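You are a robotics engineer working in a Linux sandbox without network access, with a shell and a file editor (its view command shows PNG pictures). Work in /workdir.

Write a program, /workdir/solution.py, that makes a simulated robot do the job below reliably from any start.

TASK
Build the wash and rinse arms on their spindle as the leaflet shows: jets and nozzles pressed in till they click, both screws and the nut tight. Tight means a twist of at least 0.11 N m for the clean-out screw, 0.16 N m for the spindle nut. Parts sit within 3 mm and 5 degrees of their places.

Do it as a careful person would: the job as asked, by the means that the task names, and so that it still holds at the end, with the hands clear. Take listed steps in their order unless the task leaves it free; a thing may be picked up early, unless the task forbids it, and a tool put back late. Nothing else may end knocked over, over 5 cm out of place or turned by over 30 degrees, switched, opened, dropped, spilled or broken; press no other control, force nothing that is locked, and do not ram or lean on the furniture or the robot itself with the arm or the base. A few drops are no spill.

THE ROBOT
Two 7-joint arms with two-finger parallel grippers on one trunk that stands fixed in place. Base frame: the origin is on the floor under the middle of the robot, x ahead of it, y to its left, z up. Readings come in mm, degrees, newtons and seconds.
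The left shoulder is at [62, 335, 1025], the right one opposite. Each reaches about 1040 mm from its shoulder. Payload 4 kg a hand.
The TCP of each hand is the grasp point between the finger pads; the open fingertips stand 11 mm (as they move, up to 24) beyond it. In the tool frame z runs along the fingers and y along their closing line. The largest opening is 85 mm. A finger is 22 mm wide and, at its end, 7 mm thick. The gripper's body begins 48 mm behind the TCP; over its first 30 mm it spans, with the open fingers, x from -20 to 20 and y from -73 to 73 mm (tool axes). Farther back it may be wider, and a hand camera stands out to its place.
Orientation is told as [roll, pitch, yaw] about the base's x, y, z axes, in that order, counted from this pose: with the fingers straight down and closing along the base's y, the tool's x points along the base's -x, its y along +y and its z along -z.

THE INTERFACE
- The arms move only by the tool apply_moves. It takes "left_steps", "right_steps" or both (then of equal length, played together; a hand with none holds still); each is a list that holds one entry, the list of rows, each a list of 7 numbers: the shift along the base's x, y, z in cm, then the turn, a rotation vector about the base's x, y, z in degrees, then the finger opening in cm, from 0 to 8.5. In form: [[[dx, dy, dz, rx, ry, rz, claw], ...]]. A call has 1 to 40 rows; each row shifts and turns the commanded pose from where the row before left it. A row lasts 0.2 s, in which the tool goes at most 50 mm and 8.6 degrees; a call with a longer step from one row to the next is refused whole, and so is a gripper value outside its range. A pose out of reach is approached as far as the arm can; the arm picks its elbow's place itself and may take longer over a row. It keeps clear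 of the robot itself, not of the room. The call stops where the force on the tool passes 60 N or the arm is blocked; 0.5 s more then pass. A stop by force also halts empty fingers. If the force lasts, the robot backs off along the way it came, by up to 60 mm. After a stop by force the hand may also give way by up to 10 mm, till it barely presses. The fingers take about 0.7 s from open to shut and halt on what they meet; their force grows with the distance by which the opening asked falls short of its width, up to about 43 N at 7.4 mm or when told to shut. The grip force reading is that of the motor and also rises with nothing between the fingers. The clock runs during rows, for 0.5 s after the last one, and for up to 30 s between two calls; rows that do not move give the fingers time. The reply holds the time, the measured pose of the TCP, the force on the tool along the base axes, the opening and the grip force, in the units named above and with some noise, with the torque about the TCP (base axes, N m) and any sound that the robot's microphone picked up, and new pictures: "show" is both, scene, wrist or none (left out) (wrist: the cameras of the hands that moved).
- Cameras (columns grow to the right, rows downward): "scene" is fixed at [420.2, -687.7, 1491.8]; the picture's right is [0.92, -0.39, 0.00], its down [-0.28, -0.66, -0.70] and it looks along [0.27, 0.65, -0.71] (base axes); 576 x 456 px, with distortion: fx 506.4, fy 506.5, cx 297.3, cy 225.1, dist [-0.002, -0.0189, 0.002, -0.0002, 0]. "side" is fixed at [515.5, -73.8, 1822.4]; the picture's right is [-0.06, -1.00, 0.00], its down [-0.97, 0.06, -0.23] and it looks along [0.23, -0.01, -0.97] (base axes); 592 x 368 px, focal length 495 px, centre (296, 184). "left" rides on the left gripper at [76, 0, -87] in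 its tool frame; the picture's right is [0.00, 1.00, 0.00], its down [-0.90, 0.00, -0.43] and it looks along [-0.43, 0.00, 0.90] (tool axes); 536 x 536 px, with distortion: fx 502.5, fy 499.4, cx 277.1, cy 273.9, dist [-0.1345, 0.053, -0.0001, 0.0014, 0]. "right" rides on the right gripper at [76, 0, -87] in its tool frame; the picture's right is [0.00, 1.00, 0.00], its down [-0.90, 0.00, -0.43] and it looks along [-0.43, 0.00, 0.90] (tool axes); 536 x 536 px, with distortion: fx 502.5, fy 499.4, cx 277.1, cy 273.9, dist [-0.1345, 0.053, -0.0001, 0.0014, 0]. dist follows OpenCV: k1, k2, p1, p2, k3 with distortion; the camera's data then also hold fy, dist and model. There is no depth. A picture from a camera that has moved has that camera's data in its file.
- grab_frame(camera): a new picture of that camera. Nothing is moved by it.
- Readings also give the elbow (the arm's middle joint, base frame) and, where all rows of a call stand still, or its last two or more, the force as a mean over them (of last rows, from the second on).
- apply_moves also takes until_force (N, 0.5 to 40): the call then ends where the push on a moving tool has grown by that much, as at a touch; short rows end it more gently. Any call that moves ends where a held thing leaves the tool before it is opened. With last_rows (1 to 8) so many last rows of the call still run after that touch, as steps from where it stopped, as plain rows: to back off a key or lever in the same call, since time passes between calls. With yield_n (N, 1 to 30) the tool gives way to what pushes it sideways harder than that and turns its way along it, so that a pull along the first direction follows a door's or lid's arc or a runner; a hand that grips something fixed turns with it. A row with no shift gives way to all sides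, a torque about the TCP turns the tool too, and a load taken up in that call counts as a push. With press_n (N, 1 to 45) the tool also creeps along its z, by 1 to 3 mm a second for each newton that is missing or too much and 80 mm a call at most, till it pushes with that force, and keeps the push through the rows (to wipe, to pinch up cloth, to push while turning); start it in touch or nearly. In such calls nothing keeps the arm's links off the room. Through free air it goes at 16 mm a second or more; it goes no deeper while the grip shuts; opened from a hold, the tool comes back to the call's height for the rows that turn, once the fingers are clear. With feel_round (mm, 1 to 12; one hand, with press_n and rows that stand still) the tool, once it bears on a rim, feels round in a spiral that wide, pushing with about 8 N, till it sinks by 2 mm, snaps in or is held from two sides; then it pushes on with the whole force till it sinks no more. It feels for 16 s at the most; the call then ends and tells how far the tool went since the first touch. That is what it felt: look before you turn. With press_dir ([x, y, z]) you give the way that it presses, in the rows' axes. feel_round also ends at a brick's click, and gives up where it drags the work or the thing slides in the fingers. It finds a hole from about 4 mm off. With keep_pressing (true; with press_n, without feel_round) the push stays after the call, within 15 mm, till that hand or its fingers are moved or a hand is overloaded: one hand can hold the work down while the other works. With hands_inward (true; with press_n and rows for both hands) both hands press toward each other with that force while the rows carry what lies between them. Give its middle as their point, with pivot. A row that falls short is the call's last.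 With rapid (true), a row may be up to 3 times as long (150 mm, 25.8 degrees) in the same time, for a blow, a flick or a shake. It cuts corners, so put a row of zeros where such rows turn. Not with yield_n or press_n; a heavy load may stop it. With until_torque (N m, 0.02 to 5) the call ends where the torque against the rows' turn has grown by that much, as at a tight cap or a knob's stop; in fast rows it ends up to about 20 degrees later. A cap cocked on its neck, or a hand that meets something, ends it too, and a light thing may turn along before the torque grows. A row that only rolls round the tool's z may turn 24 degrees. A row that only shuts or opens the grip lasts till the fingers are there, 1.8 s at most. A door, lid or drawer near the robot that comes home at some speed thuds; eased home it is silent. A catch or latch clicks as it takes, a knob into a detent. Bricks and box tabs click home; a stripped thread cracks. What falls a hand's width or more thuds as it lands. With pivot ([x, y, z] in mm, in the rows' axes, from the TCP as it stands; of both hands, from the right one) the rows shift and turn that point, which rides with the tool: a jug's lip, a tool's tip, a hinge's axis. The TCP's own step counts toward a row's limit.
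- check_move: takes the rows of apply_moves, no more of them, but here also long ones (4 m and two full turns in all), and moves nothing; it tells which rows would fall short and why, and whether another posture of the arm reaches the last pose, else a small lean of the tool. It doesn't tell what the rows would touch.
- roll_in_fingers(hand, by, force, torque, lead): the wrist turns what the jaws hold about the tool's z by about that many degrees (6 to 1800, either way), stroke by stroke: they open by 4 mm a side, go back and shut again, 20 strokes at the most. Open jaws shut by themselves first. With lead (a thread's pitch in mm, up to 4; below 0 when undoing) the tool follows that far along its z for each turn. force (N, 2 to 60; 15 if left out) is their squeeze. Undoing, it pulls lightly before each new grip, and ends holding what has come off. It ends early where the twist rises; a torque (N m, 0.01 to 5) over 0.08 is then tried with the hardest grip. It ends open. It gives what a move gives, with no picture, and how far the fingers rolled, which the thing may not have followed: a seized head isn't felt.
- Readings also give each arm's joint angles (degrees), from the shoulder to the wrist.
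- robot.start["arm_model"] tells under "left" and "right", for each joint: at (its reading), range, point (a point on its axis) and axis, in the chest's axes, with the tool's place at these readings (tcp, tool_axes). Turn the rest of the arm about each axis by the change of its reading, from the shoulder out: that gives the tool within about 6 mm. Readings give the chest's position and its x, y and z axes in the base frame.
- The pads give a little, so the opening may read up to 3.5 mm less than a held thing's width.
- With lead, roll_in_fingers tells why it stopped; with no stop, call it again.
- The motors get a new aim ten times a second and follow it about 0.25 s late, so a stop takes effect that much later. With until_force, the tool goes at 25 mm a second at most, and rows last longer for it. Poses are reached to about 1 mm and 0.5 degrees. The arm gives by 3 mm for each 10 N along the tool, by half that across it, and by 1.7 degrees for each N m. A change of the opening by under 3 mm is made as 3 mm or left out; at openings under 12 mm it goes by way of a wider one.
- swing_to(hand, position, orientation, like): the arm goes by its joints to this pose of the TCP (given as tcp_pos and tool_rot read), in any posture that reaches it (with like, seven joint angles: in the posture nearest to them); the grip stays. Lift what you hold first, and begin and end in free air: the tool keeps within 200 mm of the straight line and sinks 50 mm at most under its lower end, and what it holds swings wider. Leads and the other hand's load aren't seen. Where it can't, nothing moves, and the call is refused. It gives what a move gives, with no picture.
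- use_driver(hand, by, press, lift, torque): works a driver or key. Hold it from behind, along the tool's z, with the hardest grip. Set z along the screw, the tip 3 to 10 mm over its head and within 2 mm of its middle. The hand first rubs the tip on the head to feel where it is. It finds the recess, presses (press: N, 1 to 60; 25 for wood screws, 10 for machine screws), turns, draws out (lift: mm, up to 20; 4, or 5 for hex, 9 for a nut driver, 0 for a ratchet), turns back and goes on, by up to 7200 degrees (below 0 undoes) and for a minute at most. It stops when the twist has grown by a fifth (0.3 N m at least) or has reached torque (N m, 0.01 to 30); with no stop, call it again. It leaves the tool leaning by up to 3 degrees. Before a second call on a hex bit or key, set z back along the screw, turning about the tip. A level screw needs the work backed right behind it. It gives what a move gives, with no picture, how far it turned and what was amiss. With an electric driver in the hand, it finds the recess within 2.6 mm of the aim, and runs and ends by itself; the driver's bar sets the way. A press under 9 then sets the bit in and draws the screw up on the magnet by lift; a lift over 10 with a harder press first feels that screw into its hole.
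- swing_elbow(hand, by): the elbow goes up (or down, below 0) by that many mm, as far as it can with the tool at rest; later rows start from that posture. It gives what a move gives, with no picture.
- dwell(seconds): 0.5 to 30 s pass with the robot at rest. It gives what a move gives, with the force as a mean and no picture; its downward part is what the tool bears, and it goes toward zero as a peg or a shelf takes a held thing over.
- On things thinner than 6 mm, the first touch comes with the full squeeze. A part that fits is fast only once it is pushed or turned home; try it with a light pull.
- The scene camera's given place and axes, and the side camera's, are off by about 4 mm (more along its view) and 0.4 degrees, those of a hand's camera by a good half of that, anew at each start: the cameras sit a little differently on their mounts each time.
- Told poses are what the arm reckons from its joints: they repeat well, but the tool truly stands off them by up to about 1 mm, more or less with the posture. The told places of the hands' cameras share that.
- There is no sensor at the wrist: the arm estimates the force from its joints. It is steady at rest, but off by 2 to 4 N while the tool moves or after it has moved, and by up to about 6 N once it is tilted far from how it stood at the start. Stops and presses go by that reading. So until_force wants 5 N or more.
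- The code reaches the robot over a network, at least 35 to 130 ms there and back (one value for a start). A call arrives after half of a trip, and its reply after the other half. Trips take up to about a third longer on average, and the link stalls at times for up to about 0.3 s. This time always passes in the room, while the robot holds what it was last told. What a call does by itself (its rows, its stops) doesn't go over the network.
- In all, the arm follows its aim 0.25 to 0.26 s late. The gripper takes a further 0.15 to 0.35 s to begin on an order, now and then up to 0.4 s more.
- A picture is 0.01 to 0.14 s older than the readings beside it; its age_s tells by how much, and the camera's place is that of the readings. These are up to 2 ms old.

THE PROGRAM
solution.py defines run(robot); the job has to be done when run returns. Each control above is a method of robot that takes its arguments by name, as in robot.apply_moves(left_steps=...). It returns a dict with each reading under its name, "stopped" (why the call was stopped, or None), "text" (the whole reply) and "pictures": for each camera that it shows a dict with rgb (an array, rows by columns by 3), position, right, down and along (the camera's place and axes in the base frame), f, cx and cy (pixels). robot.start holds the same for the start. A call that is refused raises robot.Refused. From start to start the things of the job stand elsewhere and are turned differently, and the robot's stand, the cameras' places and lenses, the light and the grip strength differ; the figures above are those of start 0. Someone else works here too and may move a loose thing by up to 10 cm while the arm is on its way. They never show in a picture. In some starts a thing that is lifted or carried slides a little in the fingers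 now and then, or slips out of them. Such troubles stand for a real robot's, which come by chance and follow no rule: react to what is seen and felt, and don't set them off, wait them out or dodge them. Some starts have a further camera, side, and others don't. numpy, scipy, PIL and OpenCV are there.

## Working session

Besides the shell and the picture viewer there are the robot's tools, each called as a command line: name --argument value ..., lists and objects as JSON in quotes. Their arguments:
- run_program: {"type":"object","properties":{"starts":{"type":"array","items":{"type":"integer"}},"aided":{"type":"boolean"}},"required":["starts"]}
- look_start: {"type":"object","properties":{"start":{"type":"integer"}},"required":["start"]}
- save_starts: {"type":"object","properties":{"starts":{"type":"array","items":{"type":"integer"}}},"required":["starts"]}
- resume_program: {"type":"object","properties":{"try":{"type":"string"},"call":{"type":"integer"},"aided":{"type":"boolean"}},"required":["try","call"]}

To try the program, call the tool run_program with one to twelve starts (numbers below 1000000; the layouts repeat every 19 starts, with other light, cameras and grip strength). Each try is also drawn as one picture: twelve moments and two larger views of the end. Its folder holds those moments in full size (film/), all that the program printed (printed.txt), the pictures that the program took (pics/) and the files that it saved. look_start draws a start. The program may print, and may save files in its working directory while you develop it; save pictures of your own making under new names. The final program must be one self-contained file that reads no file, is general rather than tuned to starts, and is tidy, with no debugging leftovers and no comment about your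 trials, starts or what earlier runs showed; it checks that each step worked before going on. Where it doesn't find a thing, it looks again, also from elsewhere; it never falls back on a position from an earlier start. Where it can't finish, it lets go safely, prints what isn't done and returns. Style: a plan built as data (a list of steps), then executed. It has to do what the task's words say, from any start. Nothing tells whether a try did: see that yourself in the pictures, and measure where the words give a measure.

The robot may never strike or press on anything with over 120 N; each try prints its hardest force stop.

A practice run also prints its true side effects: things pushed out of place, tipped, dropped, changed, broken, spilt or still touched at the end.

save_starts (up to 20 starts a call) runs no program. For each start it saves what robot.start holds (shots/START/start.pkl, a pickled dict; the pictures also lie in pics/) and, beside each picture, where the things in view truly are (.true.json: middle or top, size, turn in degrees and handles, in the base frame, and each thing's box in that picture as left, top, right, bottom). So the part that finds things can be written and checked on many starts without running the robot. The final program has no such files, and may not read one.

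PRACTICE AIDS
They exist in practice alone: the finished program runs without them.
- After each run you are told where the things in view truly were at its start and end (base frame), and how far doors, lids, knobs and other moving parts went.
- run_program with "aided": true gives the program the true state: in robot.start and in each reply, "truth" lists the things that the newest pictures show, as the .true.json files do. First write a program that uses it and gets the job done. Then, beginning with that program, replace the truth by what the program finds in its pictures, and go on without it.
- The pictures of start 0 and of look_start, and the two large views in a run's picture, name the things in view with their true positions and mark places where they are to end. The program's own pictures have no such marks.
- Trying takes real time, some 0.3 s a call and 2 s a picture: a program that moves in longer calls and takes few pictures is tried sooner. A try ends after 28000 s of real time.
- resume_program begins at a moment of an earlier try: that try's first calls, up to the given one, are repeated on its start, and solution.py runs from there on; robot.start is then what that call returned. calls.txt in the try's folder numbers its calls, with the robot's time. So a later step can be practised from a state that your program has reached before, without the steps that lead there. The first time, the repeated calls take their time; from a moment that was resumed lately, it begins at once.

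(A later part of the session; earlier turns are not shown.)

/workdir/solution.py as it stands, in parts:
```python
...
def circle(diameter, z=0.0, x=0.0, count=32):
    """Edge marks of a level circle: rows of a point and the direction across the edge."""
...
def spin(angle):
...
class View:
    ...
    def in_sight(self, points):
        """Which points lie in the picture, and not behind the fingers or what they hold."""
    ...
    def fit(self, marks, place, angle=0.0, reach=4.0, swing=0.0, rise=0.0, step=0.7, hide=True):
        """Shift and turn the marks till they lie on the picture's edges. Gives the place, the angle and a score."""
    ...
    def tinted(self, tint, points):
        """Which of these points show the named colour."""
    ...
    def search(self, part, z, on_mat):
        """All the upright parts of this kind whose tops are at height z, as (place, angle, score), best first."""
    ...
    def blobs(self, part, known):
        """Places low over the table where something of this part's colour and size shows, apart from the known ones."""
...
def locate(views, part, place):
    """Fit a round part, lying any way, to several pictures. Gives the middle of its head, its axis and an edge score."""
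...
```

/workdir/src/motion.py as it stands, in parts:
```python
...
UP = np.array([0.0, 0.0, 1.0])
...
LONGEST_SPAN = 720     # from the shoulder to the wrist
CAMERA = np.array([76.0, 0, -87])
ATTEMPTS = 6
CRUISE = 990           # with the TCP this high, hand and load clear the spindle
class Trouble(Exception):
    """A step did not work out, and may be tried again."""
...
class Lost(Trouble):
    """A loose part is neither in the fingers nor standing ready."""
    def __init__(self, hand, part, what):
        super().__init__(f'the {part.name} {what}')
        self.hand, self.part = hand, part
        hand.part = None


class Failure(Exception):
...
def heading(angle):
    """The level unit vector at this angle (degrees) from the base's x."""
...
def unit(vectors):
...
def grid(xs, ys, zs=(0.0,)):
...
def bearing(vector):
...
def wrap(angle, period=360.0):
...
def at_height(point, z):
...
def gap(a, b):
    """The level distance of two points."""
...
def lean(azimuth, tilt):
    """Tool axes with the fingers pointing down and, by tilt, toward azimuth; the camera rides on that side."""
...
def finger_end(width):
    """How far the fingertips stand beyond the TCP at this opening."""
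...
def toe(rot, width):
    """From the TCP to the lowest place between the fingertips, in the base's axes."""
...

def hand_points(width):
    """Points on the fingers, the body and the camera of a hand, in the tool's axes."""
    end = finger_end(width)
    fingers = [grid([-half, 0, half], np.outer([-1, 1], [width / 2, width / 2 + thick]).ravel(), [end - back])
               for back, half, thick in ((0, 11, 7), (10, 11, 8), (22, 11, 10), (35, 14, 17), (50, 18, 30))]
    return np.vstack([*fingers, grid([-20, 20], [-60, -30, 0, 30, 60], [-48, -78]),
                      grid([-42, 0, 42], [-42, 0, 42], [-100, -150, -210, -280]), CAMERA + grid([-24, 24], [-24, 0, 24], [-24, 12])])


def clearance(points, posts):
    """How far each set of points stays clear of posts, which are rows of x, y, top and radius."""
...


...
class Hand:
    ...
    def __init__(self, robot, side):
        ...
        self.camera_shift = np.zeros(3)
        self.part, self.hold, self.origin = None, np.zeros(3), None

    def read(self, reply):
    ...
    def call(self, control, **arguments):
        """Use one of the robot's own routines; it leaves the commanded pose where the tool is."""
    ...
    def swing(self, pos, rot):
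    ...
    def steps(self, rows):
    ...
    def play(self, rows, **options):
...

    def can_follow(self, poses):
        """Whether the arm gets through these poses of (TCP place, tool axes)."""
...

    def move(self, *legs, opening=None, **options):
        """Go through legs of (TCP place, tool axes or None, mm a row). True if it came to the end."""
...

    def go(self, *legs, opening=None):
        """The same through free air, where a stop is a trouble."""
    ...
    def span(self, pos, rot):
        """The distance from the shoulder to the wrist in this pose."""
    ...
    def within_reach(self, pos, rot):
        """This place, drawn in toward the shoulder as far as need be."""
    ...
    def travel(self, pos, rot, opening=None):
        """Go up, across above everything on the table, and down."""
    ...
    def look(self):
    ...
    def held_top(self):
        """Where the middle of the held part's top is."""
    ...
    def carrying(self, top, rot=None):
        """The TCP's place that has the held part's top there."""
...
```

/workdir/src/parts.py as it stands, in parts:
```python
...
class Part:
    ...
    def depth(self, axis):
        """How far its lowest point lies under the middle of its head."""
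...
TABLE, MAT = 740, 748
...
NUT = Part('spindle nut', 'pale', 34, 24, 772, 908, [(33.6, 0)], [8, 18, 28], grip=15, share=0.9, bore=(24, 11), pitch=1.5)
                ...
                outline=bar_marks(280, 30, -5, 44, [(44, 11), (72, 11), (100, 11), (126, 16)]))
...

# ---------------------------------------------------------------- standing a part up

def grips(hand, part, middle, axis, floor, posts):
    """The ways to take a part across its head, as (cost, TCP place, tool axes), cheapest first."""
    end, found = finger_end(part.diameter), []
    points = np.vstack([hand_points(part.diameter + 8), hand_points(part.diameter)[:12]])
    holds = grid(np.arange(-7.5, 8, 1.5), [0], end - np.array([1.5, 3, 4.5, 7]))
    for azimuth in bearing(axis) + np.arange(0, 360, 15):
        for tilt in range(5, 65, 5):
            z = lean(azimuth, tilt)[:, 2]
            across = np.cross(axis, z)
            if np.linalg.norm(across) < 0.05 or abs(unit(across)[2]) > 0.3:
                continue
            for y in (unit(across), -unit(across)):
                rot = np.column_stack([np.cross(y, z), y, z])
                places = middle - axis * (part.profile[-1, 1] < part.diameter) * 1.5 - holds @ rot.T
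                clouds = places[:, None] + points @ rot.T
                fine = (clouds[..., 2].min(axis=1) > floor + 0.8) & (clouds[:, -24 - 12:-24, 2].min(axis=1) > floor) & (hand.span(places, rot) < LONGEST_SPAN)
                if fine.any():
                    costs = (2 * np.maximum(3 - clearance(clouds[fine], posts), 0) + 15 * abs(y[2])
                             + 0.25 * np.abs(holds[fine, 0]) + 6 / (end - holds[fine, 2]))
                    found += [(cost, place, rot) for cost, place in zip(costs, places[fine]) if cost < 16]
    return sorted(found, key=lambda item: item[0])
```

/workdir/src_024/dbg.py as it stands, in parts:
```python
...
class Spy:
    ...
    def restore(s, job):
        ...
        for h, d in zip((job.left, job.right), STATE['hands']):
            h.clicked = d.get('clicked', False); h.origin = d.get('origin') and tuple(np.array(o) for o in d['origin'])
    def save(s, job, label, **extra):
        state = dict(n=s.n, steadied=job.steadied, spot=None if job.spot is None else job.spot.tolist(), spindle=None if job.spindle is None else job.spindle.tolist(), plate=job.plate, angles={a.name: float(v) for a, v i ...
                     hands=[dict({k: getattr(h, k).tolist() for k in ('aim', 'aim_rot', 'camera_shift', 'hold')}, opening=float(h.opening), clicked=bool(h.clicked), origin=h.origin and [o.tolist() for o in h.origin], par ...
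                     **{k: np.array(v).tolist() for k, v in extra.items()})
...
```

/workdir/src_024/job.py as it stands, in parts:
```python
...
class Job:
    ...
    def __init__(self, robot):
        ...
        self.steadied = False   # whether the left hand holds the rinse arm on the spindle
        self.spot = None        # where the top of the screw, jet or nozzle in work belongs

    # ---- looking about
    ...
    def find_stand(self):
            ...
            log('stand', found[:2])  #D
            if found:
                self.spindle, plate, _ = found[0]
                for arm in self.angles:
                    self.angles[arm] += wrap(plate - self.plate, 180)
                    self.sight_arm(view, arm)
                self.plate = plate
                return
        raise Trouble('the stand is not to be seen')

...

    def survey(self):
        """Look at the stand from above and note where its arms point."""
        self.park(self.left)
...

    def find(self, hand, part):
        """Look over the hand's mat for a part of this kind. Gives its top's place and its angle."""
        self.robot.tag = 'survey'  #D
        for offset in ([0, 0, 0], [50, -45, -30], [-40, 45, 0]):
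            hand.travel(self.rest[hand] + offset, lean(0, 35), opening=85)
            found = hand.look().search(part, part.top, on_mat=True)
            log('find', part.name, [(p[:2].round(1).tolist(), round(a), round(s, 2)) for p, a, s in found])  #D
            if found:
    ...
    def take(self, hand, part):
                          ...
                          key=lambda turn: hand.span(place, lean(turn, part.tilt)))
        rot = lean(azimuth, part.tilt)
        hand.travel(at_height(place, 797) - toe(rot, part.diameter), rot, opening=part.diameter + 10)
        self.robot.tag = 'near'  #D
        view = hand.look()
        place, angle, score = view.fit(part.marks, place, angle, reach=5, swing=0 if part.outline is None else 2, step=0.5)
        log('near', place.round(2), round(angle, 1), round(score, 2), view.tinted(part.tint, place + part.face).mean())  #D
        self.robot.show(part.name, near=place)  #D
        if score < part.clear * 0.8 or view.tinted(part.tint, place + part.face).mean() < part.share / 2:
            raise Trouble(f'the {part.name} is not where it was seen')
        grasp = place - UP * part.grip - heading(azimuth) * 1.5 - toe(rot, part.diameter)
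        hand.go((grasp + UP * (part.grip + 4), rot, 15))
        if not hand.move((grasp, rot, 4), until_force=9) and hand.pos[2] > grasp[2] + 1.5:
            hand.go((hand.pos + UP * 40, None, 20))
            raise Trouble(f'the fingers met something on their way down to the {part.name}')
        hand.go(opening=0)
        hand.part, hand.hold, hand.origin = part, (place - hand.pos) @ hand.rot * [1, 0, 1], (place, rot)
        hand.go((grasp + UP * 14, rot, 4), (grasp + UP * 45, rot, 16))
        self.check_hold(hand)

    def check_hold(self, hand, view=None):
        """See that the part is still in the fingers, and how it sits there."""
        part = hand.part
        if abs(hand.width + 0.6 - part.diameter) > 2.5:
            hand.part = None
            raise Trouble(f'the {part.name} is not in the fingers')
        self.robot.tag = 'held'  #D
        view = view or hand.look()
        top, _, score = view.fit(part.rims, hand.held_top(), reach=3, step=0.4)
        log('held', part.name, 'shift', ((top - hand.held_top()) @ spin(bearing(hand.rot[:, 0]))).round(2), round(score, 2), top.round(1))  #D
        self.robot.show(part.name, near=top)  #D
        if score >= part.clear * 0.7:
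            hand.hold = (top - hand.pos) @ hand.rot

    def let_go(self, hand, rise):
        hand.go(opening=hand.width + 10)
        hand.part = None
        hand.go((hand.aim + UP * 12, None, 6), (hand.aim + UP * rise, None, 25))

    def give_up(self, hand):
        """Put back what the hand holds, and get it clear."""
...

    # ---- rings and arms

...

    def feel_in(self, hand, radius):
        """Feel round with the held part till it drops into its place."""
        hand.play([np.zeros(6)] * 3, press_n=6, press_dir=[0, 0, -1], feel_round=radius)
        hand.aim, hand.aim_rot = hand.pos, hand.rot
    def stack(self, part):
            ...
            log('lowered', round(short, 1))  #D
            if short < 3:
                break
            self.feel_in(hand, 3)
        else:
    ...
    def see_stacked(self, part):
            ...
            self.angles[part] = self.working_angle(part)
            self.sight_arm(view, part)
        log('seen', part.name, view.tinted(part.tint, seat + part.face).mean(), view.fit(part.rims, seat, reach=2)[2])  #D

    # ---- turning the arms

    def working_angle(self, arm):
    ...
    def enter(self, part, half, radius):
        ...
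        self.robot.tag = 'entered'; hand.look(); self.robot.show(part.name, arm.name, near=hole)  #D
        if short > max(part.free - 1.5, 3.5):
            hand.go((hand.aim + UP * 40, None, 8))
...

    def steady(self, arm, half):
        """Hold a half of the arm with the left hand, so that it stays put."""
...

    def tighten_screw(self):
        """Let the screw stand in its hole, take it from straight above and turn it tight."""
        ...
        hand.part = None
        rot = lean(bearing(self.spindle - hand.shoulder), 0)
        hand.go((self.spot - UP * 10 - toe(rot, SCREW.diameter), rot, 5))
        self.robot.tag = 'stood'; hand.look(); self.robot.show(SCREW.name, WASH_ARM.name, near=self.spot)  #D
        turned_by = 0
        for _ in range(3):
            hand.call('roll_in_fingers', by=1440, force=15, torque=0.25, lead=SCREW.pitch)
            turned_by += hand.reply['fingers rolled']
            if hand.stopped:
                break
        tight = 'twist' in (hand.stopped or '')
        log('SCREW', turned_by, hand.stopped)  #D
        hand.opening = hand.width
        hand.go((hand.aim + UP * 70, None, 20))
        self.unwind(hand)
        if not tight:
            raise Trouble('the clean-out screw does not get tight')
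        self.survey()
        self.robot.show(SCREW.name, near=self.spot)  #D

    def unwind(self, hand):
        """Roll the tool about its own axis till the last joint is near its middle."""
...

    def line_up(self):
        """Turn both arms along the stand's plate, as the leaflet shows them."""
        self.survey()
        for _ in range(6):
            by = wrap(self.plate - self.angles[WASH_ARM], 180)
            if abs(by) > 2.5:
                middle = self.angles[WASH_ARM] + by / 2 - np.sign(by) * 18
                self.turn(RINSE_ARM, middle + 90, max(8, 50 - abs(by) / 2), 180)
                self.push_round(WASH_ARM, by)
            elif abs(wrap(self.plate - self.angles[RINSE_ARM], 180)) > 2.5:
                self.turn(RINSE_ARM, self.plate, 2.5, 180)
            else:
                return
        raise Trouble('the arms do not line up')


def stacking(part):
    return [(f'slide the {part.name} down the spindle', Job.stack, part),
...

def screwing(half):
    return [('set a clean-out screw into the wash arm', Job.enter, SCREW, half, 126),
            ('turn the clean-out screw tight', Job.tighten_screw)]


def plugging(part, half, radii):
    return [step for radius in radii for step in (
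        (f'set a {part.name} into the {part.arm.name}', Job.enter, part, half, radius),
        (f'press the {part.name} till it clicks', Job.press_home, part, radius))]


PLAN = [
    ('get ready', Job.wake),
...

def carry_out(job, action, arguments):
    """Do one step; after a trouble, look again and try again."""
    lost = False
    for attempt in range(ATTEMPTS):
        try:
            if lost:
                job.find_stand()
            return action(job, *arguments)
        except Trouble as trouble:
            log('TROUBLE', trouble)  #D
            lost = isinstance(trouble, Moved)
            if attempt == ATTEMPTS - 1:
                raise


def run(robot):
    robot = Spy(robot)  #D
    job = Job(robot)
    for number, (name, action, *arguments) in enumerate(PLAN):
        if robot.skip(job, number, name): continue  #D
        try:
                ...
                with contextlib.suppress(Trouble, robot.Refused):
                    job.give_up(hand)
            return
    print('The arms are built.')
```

View /workdir/v/m.png

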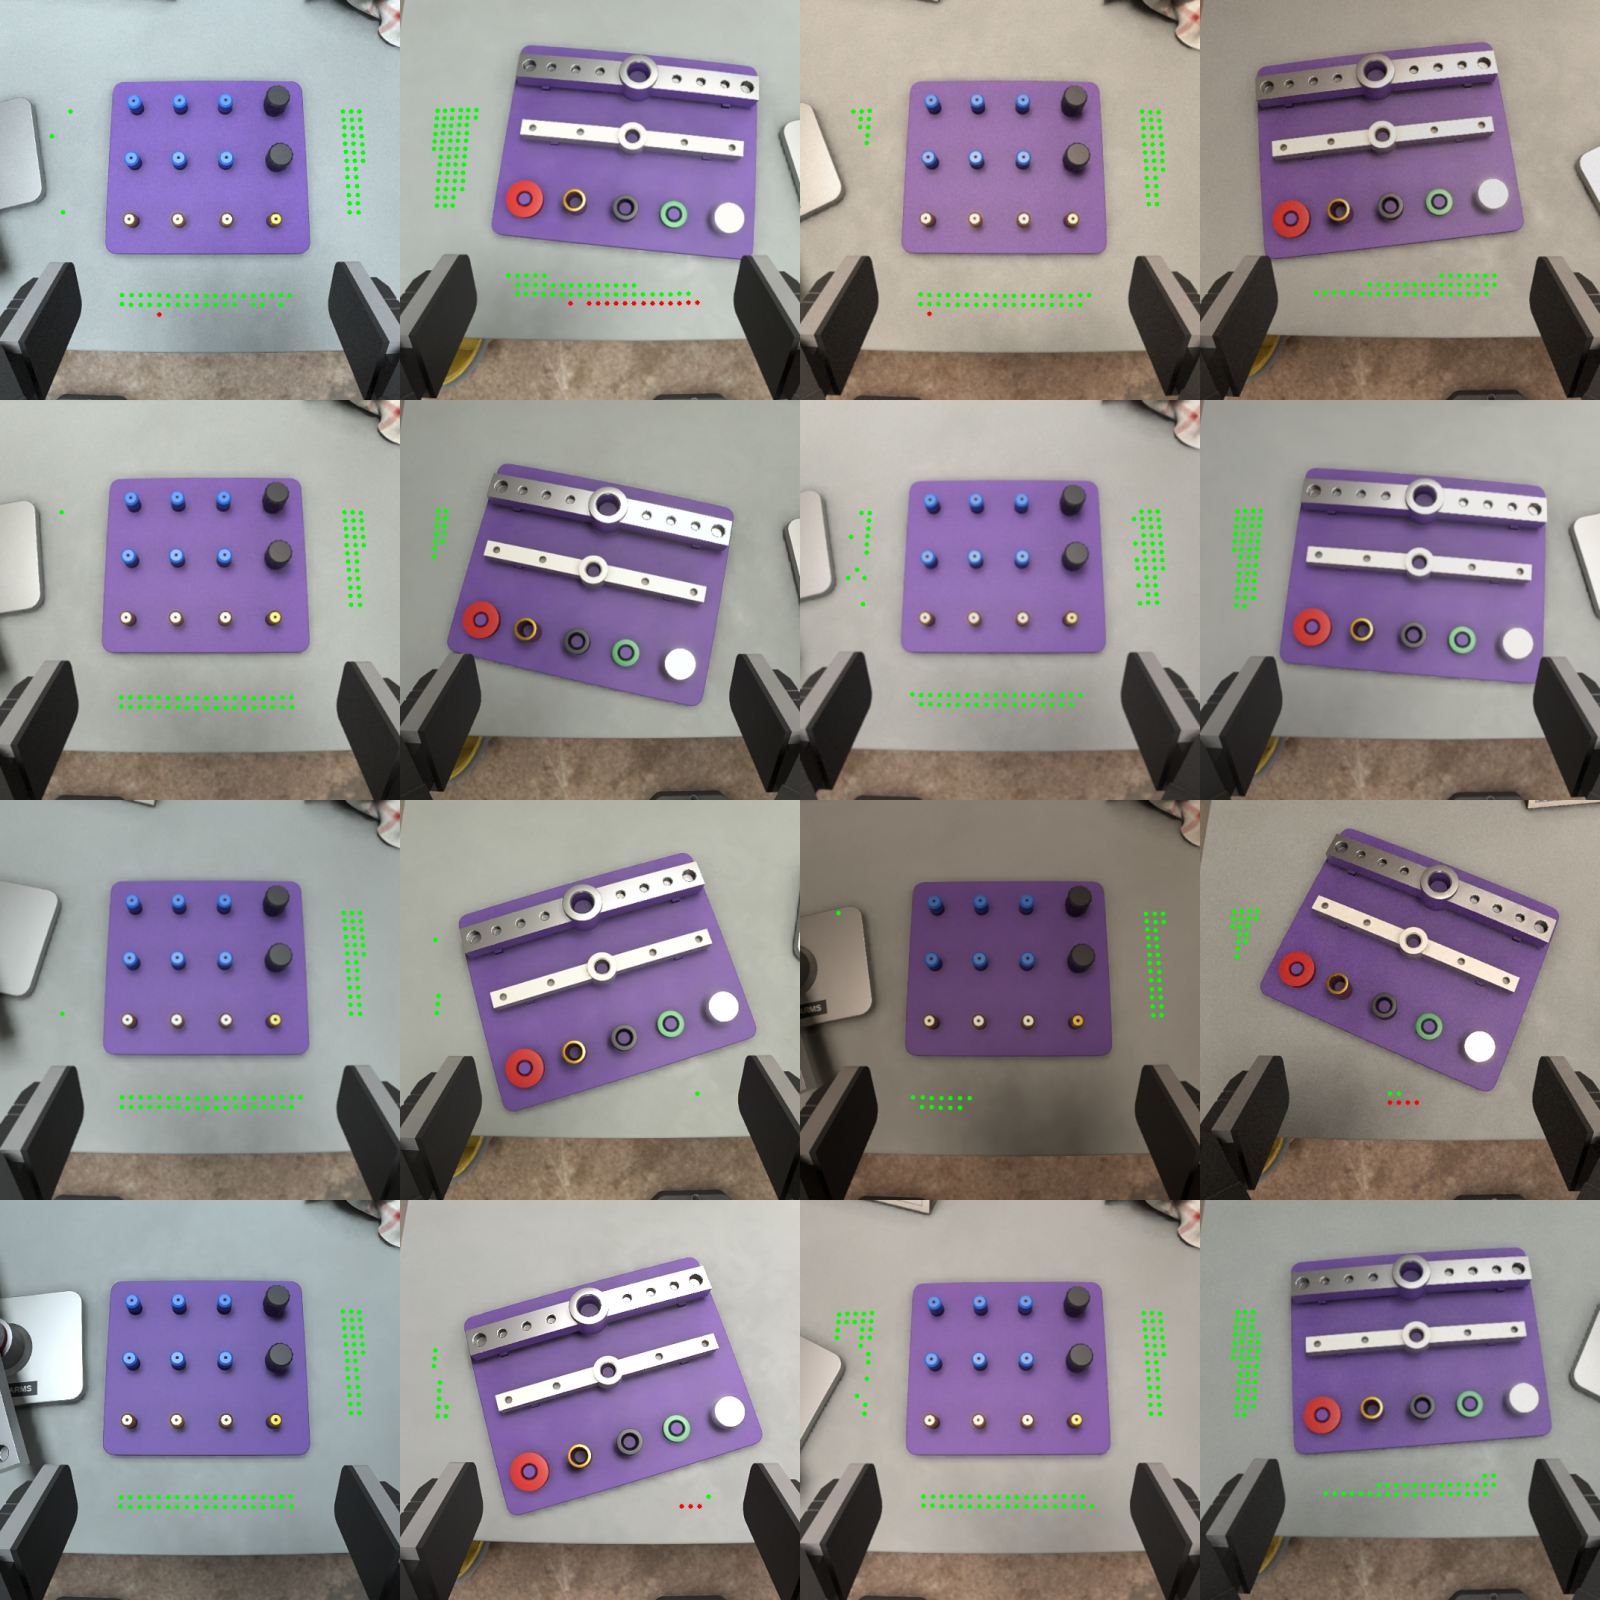

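```bash
cd /workdir && cp -r src src_pre028 && python - <<'E'
import re
def sub(path, old, new):
    s=open(path).read(); assert s.count(old)==1, (path, old[:60], s.count(old)); open(path,'w').write(s.replace(old,new))
def between(path, a, b, new):
    s=open(path).read(); i=s.index(a); j=s.index(b,i) if b else len(s); open(path,'w').write(s[:i]+new+s[j:])
M,P,J='src/motion.py','src/parts.py','src/job.py'
sub(M,'''        self.hand, self.part = hand, part
        hand.part = None
''','''        hand.part, hand.astray = None, part if part.outline is None else None
''')
between(M,'def hand_points','def clearance','''def hand_points(width):
    """Points on a hand that opens to 4 mm a side over this width, up to its wrist, in the tool's axes."""
    end = finger_end(width)
    fingers = [grid([-half, 0, half], np.outer([-1, 1], [width / 2 + 1, width / 2 + 4 + thick]).ravel(), [end - back])
               for back, half, thick in ((0, 11, 7), (10, 11, 8), (22, 11, 10), (35, 14, 17), (50, 18, 30))]
    return np.vstack([*fingers, grid([-20, 20], [-60, -30, 0, 30, 60], [-48, -78]), grid([-42, 0, 42], [-42, 0, 42], [-100, -150, -210]),
                      grid([-60, 0, 60], [-60, 0, 60], [-260, -310, -360]), CAMERA + grid([-24, 24], [-24, 0, 24], [-24, 12])])


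''')
sub(M,'''        self.part, self.hold, self.origin = None, np.zeros(3), None
''','''        self.part, self.hold = None, np.zeros(3)    # what it holds, and where that part's top is in the tool's axes
        self.origin = self.pos, self.rot            # where it took the last part, and in which pose
        self.others, self.seats = [], []            # where more of that kind stand, and where parts have stood
        self.astray, self.ready = None, None        # a part that got away, and its top's place once it stands again
''')
between(P,'# ---------------------------------------------------------------- standing a part up',None,'''# ---------------------------------------------------------------- standing a part up

def at_rest(part, middle, axis, floor):
    """A measured pose, made exact if it shows the part standing or lying on the floor."""
    exact = lean(bearing(axis), 90 * round(np.degrees(np.arccos(-axis[2])) / 90))[:, 2]
    if axis @ exact > 0.98 and abs(middle[2] - part.depth(exact) - floor) < 3.5:
        middle, axis = at_height(middle, floor + part.depth(exact)), exact
    return middle, -axis if part.two_sided and axis @ [-0.1, 0, 1] > 0 else axis


def regrips(hand, part, middle, axis, floor, posts):
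    """The ways to take a part across its head and set it down upright or, failing that, on its side.

    Each is (cost, TCP place, tool axes, the hand's tilt at setting down, the part's tilt then), cheapest first.
    """
    end, found = finger_end(part.diameter), []
    holds = grid(np.arange(-7.5, 8, 1.5), [0], end - np.array([2, 3, 4.5, 7]))
    clouds = hand_points(part.diameter) - holds[:, None]
    posts = posts[np.linalg.norm(posts[:, :2] - middle[:2], axis=1) < 4 * (posts[:, 2] - TABLE)]
    for azimuth, tilt in grid(bearing(axis) + np.arange(0, 360, 15), np.arange(5, 65, 5))[:, :2]:
        z = lean(azimuth, tilt)[:, 2]
        across = unit(np.cross(axis, z) + 1e-3 * heading(azimuth + 90))
        for y in (across, -across) if abs(across[2]) < 0.3 else ():
            rot = np.column_stack([np.cross(y, z), y, z])
            places, slant = middle - holds @ rot.T, np.degrees(np.arctan2(axis @ rot[:, 0], axis @ z))
            fine = (middle[2] + (clouds @ rot[2]).min(axis=1) > floor + 0.8) & (hand.span(places, rot) < LONGEST_SPAN)
            for goal in (0, 90, -90):
                after = wrap(goal - slant)
                both = fine & (part.depth(lean(0, goal)[:, 2]) + (clouds @ lean(0, after)[2]).min(axis=1) > 0.8)
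                if both.any() and -40 <= after <= 62:
                    costs = (2 * np.maximum(3 - clearance(middle + clouds[both] @ rot.T, posts), 0) + 15 * abs(y[2]) + abs(goal) / 12
                             + 0.25 * np.abs(holds[both, 0]) + 6 / (end - holds[both, 2]) + max(-after, 0) / 20 + (1 - rot[0, 0]) / 2)
                    found.append((costs.min(), places[both][costs.argmin()], rot, after, goal))
    return sorted(found, key=lambda item: item[0])

''')
sub(J,'''        self.spot = None        # where the top of the screw, jet or nozzle in work belongs
''','''        self.spot = None        # once a screw, jet or nozzle stands in its hole, where its top belongs
''')
sub(J,'''                    self.angles[arm] += wrap(plate - self.plate, 180)
                    self.sight_arm(view, arm)
                self.plate = plate
''','''                    self.angles[arm] += wrap(plate - self.plate, 180)
                self.plate = plate
                self.sight_arms(view)
''')
sub(J,'''    def survey(self):
''','''    def sight_arms(self, view):
        """Note where the arms point. The wash arm cannot be measured while the rinse arm lies over it."""
        for arm in reversed(self.angles):
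            if all(abs(wrap(self.angles[arm] - angle, 180)) > 15 for upper, angle in self.angles.items() if upper.bar > arm.bar):
                self.sight_arm(view, arm)

    def survey(self):
''')
sub(J,'''        for arm in self.angles:
            self.sight_arm(view, arm)
        return view
''','''        self.sight_arms(view)
''')
sub(J,'''        self.robot.tag = 'survey'  #D
''','''        self.robot.tag = 'survey'  #D
        if hand.ready is not None:
            place, hand.ready = hand.ready, None
            return place, 0.0
''')
sub(J,'''            if found:
                return found[0][:2]
        raise Trouble(f'no {part.name} is to be seen')
''','''            hand.others = [place for place, _, _ in found[1:]]
            if found:
                return found[0][:2]
        raise Lost(hand, part, 'is not on its mat')
''')
between(J,'''        rot = lean(azimuth, part.tilt)
        hand.travel(at_height(place, 797)''','''    def check_hold''','''        rot = lean(azimuth, part.tilt)
        hand.origin = place, rot
        hand.travel(at_height(place, 797) - toe(rot, part.diameter), rot, opening=part.diameter + 10)
        self.robot.tag = 'near'  #D
        view = hand.look()
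        place, angle, score = view.fit(part.marks, place, angle, reach=5, swing=0 if part.outline is None else 2, step=0.5)
        log('near', place.round(2), round(angle, 1), round(score, 2), view.tinted(part.tint, place + part.face).mean())  #D
        self.robot.show(part.name, near=place)  #D
        if score < part.clear * 0.8 or view.tinted(part.tint, place + part.face).mean() < part.share / 2:
            raise Lost(hand, part, 'is not where it was seen')
        hand.seats.append(place)
        self.grasp(hand, part, place, place - UP * part.grip - heading(azimuth) * 1.5 - toe(rot, part.diameter), rot, part.grip + 4)
        self.check_hold(hand)

    def grasp(self, hand, part, point, pos, rot, height):
        """Come down to this pose, gently from that height on, shut the fingers on the part at the point and lift it."""
        hand.go((pos + UP * height, rot, 15))
        if not hand.move((pos, rot, 4), until_force=9) and hand.pos[2] > pos[2] + 2:
            hand.go((hand.pos + UP * 40, None, 20))
            raise Lost(hand, part, 'does not go between the fingers')
        hand.part, hand.hold, hand.origin = part, (point - hand.pos) @ hand.rot * [1, 0, 1], (point, rot)
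        hand.go(opening=0)
        hand.go((pos + UP * 14, rot, 4), (pos + UP * 45, rot, 16))
        self.check_width(hand)

    def check_width(self, hand):
        if abs(hand.width + 0.6 - hand.part.diameter) > 2.5:
            part = hand.part
            self.put_back(hand)
            raise Lost(hand, part, 'does not sit in the fingers')

''')
sub(J,'''        if abs(hand.width + 0.6 - part.diameter) > 2.5:
            hand.part = None
            raise Trouble(f'the {part.name} is not in the fingers')
''','''        self.check_width(hand)
''')
sub(J,'''        hand.go(opening=hand.width + 10)
        hand.part = None
''','''        hand.part = None
        hand.go(opening=hand.width + 10)
''')
between(J,'    def give_up','    # ---- rings and arms','''    def put_back(self, hand):
        """Set what the hand holds down where it was taken."""
        if hand.part and hand.width > 5:
            place, rot = hand.origin
            hand.travel(hand.carrying(place + UP * 40, rot), rot)
            self.lower(hand, place[2], 4)
        self.let_go(hand, 40)

    # ---- a part that got away

    def recover(self, hand, part):
        """Find a part that got away, and handle it till it stands upright to be taken as usual."""
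        if hand.part:
            self.put_back(hand)
        self.stand_back()
        for _ in range(4):
            middle, axis, floor, posts = self.hunt(hand, part)
            if axis[2] < -0.988:
                hand.astray, hand.ready = None, middle - axis * part.middle
                return
            if gap(middle, self.spindle) < 190:
                for arm in reversed(self.angles):
                    self.turn(arm, bearing(middle - self.spindle) + 90, 30, 180)
            self.regrip(hand, part, middle, axis, floor, posts)
            hand.swing(self.rest[hand], lean(0, 35))
        raise Trouble(f'the {part.name} does not stand up')

    def built(self):
        """The spindle and the arms on it, as posts."""
        return [[*self.spindle[:2], NUT.seated, 30]] + [[*(self.spindle + heading(angle) * radius)[:2], arm.seated + 15, 22]
                                                        for arm, angle in self.angles.items() for radius in range(-126, 127, 21)]

    def hunt(self, hand, part):
        """Look for a part, farther and farther from where it last was.

        Gives the middle of its head, its axis, the height of the floor under it and the low things round it as posts.
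        """
        last, seen = at_height(hand.origin[0], MAT), []
        known = [(place - UP * part.height / 3, part.diameter / 2 + 5) for place in hand.others]
        known += [(np.array([x, y, top - 25]), radius + 15) for x, y, top, radius in self.built()] + [(at_height(self.spindle, 790), 45)]
        centres = sorted(grid([640, 800], self.rest[hand][1] + np.array([-230, 0, 230]), [MAT]), key=lambda centre: gap(centre, last))
        for centre in [last, *centres]:
            self.robot.tag = 'hunt'  #D
            view = self.overlook(hand, centre, 1130, bearing(centre - hand.shoulder))
            for place in sorted(view.blobs(part, known), key=lambda place: gap(place, last)):
                if not 525 < place[0] < 900 or any(gap(place, other) < 12 for other in seen):
                    continue
                seen.append(place)
                azimuth = bearing(place - hand.shoulder)
                self.robot.tag = 'examine'  #D
                views = [self.overlook(hand, place + spin(azimuth) @ offset, 1060, azimuth) for offset in ([17, 105, 0], [-100, 0, 0], [17, -105, 0])]
                middle, axis, score = locate(views, part, place)
                log('locate', part.name, place.round(), middle.round(1), axis.round(2), round(score, 2))  #D
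                self.robot.show(part.name, near=middle)  #D
                if score > 0.32:
                    around = at_height(middle, MAT) + grid(*[np.arange(-32, 33, 4)] * 2)
                    mat = around[views[1].tinted('purple', around)]
                    on_mat = np.linalg.norm(mat - middle, axis=1).min(initial=99) < 20 and gap(mat.mean(axis=0), middle) < 13
                    floor = MAT if on_mat or middle[2] - part.depth(axis) > MAT - 2 else TABLE
                    hand.origin = middle, hand.rot
                    return *at_rest(part, middle, axis, floor), floor, [[*point, 3] for point in mat if floor == TABLE]
        raise Trouble(f'the {part.name} is not to be found')

    def surroundings(self, hand, stray):
        """Look over the hand's mat. Gives what stands there as posts, and a bare spot on the table."""
        self.park(hand)
        self.robot.tag = 'around'  #D
        view = hand.look()
        posts = [[*place[:2], MAT + 8, 11] for place in hand.seats] + self.built()
        for part in KITS[hand.side]:
            posts += [[*place, part.diameter / 2] for place, _, _ in view.search(part, part.top, on_mat=True) if gap(place, stray) > 14]
        places = grid(np.arange(570, 800, 10), self.rest[hand][1] + np.arange(-200, 201, 10), [TABLE])
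        discs = places[:, None] + np.vstack([circle(size, count=16)[:, :3] for size in (20, 50, 80)])
        bare = (view.in_sight(discs) & view.tinted('pale', discs)).mean(axis=1)
        return posts, places[np.argmax(bare - np.linalg.norm(places - self.rest[hand], axis=1) / 2000)]

    def regrip(self, hand, part, middle, axis, floor, low):
        """Take a part as it lies and set it down on the bare table, upright if one turn of the hand can do that."""
        posts, spot = self.surroundings(hand, middle)
        posts = np.array(posts + low)
        ways = regrips(hand, part, middle, axis, floor, posts)
        log('ways', len(ways), spot, [(round(w[0], 1), round(bearing(w[2][:, 2])), round(np.degrees(np.arccos(-w[2][2, 2]))), round(w[3]), w[4]) for w in ways[:6]])  #D
        for _, pos, rot, tilt, goal in ways[:30]:
            if not any(gap(pos - rot[:, 2] * 100, other) < 12 for other in self.tried) and hand.get_over(pos, rot):
                break
        else:
            raise Trouble(f'the {part.name} lies where the fingers cannot take it')
        self.tried.append(pos - rot[:, 2] * 100)
        hand.go((pos + UP * 60, rot, 35), opening=part.diameter + 8)
        log('hold', ((middle - pos) @ rot).round(1))  #D
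        self.grasp(hand, part, middle, pos, rot, 30)
        self.robot.tag = 'regrip'; hand.look(); self.robot.show(part.name, near=middle)  #D
        hand.go((hand.within_reach(at_height(pos, CRUISE), rot), rot, 35))
        self.tried = []
        rest = spot + UP * part.depth(lean(0, goal)[:, 2])
        for turn in (0, 30, -30, 60, -60, 90, -90) + (120, -120, 150, -150, 180) * (goal == 0):
            rot = lean(turn + 180 * (goal < 0), tilt)
            pos = hand.carrying(rest, rot)
            if clearance(pos + hand_points(part.diameter) @ rot.T, posts) > 8 and hand.get_over(pos, rot):
                hand.origin = rest, rot
                hand.go((pos + UP * 12, rot, 30))
                self.check_width(hand)
                log('set down', turn, tilt, goal, self.lower(hand, rest[2] - 4, 1.5, limit=5))  #D
                self.let_go(hand, 50)
                hand.go((hand.within_reach(at_height(pos, CRUISE), rot), rot, 35))
                return
        raise Trouble(f'the hand finds no way to set the {part.name} down')

''')
sub(J,'''        self.spot = None        # once''','''        self.tried = []         # the grips that have failed on a part that got away
        self.spot = None        # once''')
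between(M,'    def can_follow','    def move','''    def get_over(self, pos, rot):
        """Swing to high over a pose. True if the arm can come down to it from there."""
        if self.span(pos, rot) > LONGEST_SPAN:
            return False
        try:
            self.swing(self.within_reach(at_height(pos, CRUISE), rot), rot)
        except self.robot.Refused as refusal:
            log('REFUSED', refusal)  #D
            return False
        text = self.robot.check_move(**self.steps([[*(pos + UP * 60 - self.aim), 0, 0, 0], [0, 0, -60, 0, 0, 0]]))['text']
        log('CHECK', self.reply[self.side + '_joint angles'], text[:300].replace('\\n', '|'))  #D
        return 'short' not in text and 'out of reach' not in text

''')
sub(J,'''            if short < 3:
                break
            self.feel_in(hand, 3)''','''            if short < 4.5:
                break
            self.feel_in(hand, 3)''')
sub(J,'''    def feel_in(self, hand, radius):
        """Feel round with the held part till it drops into its place."""
        hand.play([np.zeros(6)] * 3, press_n=6,''','''    def feel_in(self, hand, radius, force=6):
        """Feel round with the held part till it drops into its place."""
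        hand.play([np.zeros(6)] * 3, press_n=force,''')
sub(J,'''            self.sight_arm(view, part)
        log('seen', part.name, view.tinted(part.tint, seat + part.face).mean(), view.fit(part.rims, seat, reach=2)[2])  #D
''','''            self.sight_arm(view, part)
        elif view.fit(part.rims, seat, reach=2)[2] < 0.28:
            raise Trouble(f'the {part.name} is not to be seen on its seat')
        log('seen', part.name, view.fit(part.rims, seat, reach=2)[2])  #D
''')
between(J,'''        if short > max(part.free - 1.5, 3.5):''','    def steady','''        slack = max(part.free - 1.5, 3.5)
        if short > slack or part.free < slack:      # a short way in cannot be told from standing on the rim
            self.feel_in(hand, 2, force=9)
            log('felt', round(hand.held_top()[2] - expected, 1), (hand.held_top() - hole).round(1), hand.force)  #D
        if hand.held_top()[2] - expected > slack:
            self.reject(part, 'does not enter its hole')
        self.spot = at_height(hole, part.seated) + heading(self.angles[arm] + 180 * half)

    def reject(self, part, why):
        """Take a screw, jet or nozzle back to the mat, to be gripped anew."""
        self.spot = None
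        self.right.go((self.right.aim + UP * 40, None, 8))
        self.put_back(self.right)
        raise Lost(self.right, part, why)

    def press(self, hand, most):
        """Press down in steps, keeping over the spot, till it clicks or the force is reached. Then ease off."""
        start, total, spot = hand.aim, np.zeros(3), self.spot
        down = -UP - hand.rot[:, 2] * [0.5, 0.5, 0]     # a leaning hand creeps forward under load
        while not (hand.clicked or hand.stopped) and hand.force[2] < min(most, 26) and total[2] > -40 and hand.held_top()[2] > spot[2] - 14:
            mend = np.clip(hand.force * 0.3 - (hand.held_top() - spot) * 1.5, -2, 2) * [1, 1, 0]
            hand.play([np.concatenate([down * 4 + mend, np.zeros(3)])])
            total = total + down * 4 + mend
        hand.aim = hand.pos if hand.stopped else start + total
        if not hand.clicked and 22 < hand.force[2] < most - 8:
            hand.play([np.zeros(6)] * 10, press_n=most, press_dir=unit(total).tolist())
            hand.aim, hand.aim_rot = hand.pos, hand.rot
        log('pressed', hand.clicked, hand.force, (hand.held_top() - spot).round(1))  #D
        hand.move((at_height(start, hand.pos[2] + 1), None, 8))

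    def plug(self, part, half, radius):
        """Set a jet or a nozzle into its hole and press it till it clicks: in the grip, then with the shut fingertips."""
        hand = self.right
        if self.spot is None:
            self.enter(part, half, radius)
        spot = self.spot
        if hand.part:
            self.press(hand, 26)
            self.robot.tag = 'pressed'; hand.look(); self.robot.show(part.name, part.arm.name, near=spot)  #D
            if not hand.clicked:
                self.check_hold(hand)
                if gap(hand.held_top(), spot) > 3.5:
                    self.reject(part, 'has tipped in the fingers')
            self.let_go(hand, 22)
        if not hand.clicked:
            rot = self.least_tilt(hand, [spot], bearing(hand.rot[:, 0]))
            hand.hold = toe(rot, 0) @ rot
            hand.go((hand.carrying(spot + UP * 14, rot), rot, 10), opening=0)
            hand.move((hand.carrying(spot - UP * (1 + part.arm.dip * radius)), None, 2))
            self.press(hand, 45)
            gone = hand.held_top()[2] < spot[2] - 6 - part.arm.dip * radius
            hand.go((hand.aim + UP * 30, None, 10))
            if gone and not hand.clicked:
                self.spot = None
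                raise Lost(hand, part, 'has left its hole')
        self.robot.tag = 'done'; hand.look(); self.robot.show(part.name, part.arm.name, near=spot)  #D
        log('CLICKED', hand.clicked)  #D
        if not hand.clicked:
            raise Trouble(f'the {part.name} does not click')
        self.spot = None

''')
between(J,'    def tighten_screw','        rot = lean(bearing(self.spindle - hand.shoulder), 0)','''    def screw_in(self, half):
        """Stand a screw in its hole, take it from straight above and turn it tight."""
        hand = self.right
        if self.spot is None:
            self.enter(SCREW, half, 126)
        hand.part = None
        hand.go(opening=SCREW.diameter + 12)
''')
between(J,'''        turned_by = 0
        for _ in range(3):''','    def unwind','''        turned_by = 0
        for _ in range(3):
            hand.call('roll_in_fingers', by=1440, force=15, torque=0.25, lead=SCREW.pitch)
            turned_by += hand.reply['fingers rolled']
            if hand.stopped:
                break
        tight = 'twist' in (hand.stopped or '')
        log('SCREW', turned_by, hand.stopped)  #D
        hand.opening = hand.width
        hand.go((hand.aim + UP * 70, None, 20))
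        self.unwind(hand)
        self.robot.show(SCREW.name, near=self.spot)  #D
        if not tight:
            raise Trouble('the clean-out screw does not get tight')
        self.spot = None

''')
between(J,'    def line_up','def stacking','''    def line_up(self):
        """Turn both arms along the stand's plate, as the leaflet shows them: the lower one first, with the upper across it."""
        self.survey()
        for _ in range(7):
            by = wrap(self.plate - self.angles[WASH_ARM], 180)
            middle = self.angles[WASH_ARM] + by / 2 - np.sign(by) * 18
            self.turn(RINSE_ARM, middle + 90, max(8, 50 - abs(by) / 2), 180)
            by = wrap(self.plate - self.angles[WASH_ARM], 180)
            if abs(by) <= 2.5:
                return self.turn(RINSE_ARM, self.plate, 2.5, 180)
            self.push_round(WASH_ARM, by)
        raise Trouble('the arms do not line up')


''')
between(J,'def screwing','PLAN = [','''def screwing(half):
    return [('turn a clean-out screw tight into the wash arm', Job.screw_in, half),
            ('see where the wash arm points', Job.survey)]


def plugging(part, half, radii):
    return [(f'press a {part.name} into the {part.arm.name} till it clicks', Job.plug, part, half, radius) for radius in radii]


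''')
between(J,'def carry_out','def run','''def carry_out(job, action, arguments):
    """Do one step; after a trouble, find again what has moved or got away, and try again."""
    moved = False
    for attempt in range(ATTEMPTS):
        try:
            if moved:
                job.find_stand()
                moved = False
            for hand in (job.right, job.left):
                if hand.astray:
                    job.recover(hand, hand.astray)
            return action(job, *arguments)
        except Trouble as trouble:
            log('TROUBLE', trouble)  #D
            moved |= isinstance(trouble, Moved)
            if attempt == ATTEMPTS - 1:
                raise


''')
sub(J,'''                    job.give_up(hand)
''','''                    job.put_back(hand)
                    job.park(hand)
''')
D='src/dbg.py'
sub(D,"h.origin = d.get('origin') and tuple(np.array(o) for o in d['origin'])","h.origin = tuple(np.array(o) for o in d['origin']) if d.get('origin') else h.origin; h.others = [np.array(o) for o in d.get('others', [])]; h.seats = [np.array(o) for o in d.get('seats', [])]")
sub(D,"part=h.part and h.part.name)","part=h.part and h.part.name, others=[o.tolist() for o in h.others], seats=[o.tolist() for o in h.seats])")
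E
python build.py dev && python -c "
import solution
for i,s in enumerate(solution.PLAN): print(i,s[0],s[3:] )"; rm -f log.txt
```

```text
0 get ready ()
1 find the stand ()
2 slide the thrust washer down the spindle ()
3 see the thrust washer on its seat ()
4 slide the bearing bush down the spindle ()
5 see the bearing bush on its seat ()
6 slide the wash arm down the spindle ()
7 see the wash arm on its seat ()
8 turn a clean-out screw tight into the wash arm ()
9 see where the wash arm points ()
10 turn a clean-out screw tight into the wash arm ()
11 see where the wash arm points ()
12 press a wash jet into the wash arm till it clicks (1, 44)
13 press a wash jet into the wash arm till it clicks (1, 72)
14 press a wash jet into the wash arm till it clicks (1, 100)
15 press a wash jet into the wash arm till it clicks (0, 44)
16 press a wash jet into the wash arm till it clicks (0, 72)
17 press a wash jet into the wash arm till it clicks (0, 100)
18 slide the arm spacer down the spindle ()
19 see the arm spacer on its seat ()
20 slide the rinse arm down the spindle ()
21 see the rinse arm on its seat ()
22 press a rinse nozzle into the rinse arm till it clicks (0, 58)
23 press a rinse nozzle into the rinse arm till it clicks (0, 112)
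24 let go of the rinse arm ()
25 press a rinse nozzle into the rinse arm till it clicks (1, 58)
26 press a rinse nozzle into the rinse arm till it clicks (1, 112)
27 let go of the rinse arm ()
28 swing the rinse arm clear of the mat ()
29 slide the top washer down the spindle ()
30 see the top washer on its seat ()
31 set the spindle nut on ()
32 turn the spindle nut tight ()
33 line up the arms ()
34 take the hands clear ()
```

```bash
cd /workdir && cat > src/e6.py <<'E'
def experiment(robot, job):
    rng = np.random.default_rng(int(abs(robot.start['left_tcp_pos'][0] * 10)) + SEED)
    job.wake()
    job.find_stand()
    for k, part in enumerate(PARTS(rng)):
        hand = job.right if part in KITS['right'] else job.left
        try:
            log(f'=== {k} {part.name} call {robot.n}')
            carry_out(job, lambda job: job.take(hand, part), ())
            home = hand.origin
            h = rng.uniform(-20, 90)
            hand.go((hand.aim + UP * h + heading(rng.uniform(0, 360)) * rng.uniform(*ASIDE), None, 40))
            hand.part = None
            log('DROP', part.name, round(h + 45), hand.origin[0].round())
            hand.go(opening=part.diameter + 8)
            hand.astray = part
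            robot.save(job, f'{k:02d}')
            t = time.time(); n = robot.n
            carry_out(job, lambda job: job.take(hand, part), ())
            log('RECOVERED', part.name, robot.n - n, round(time.time() - t))
            print('recovered', part.name, robot.n - n)
            hand.origin = home
            job.put_back(hand)
        except (Trouble, robot.Refused) as t:
            log('FAILED', part.name, t); print('FAILED', part.name, t)
            return
SEED = 0
ASIDE = (4, 14)
PARTS = lambda rng: [[JET, NOZZLE, SCREW][i] for i in rng.permutation(3)][:2]
E
python build.py exp e6
```

```text
(no output)
```

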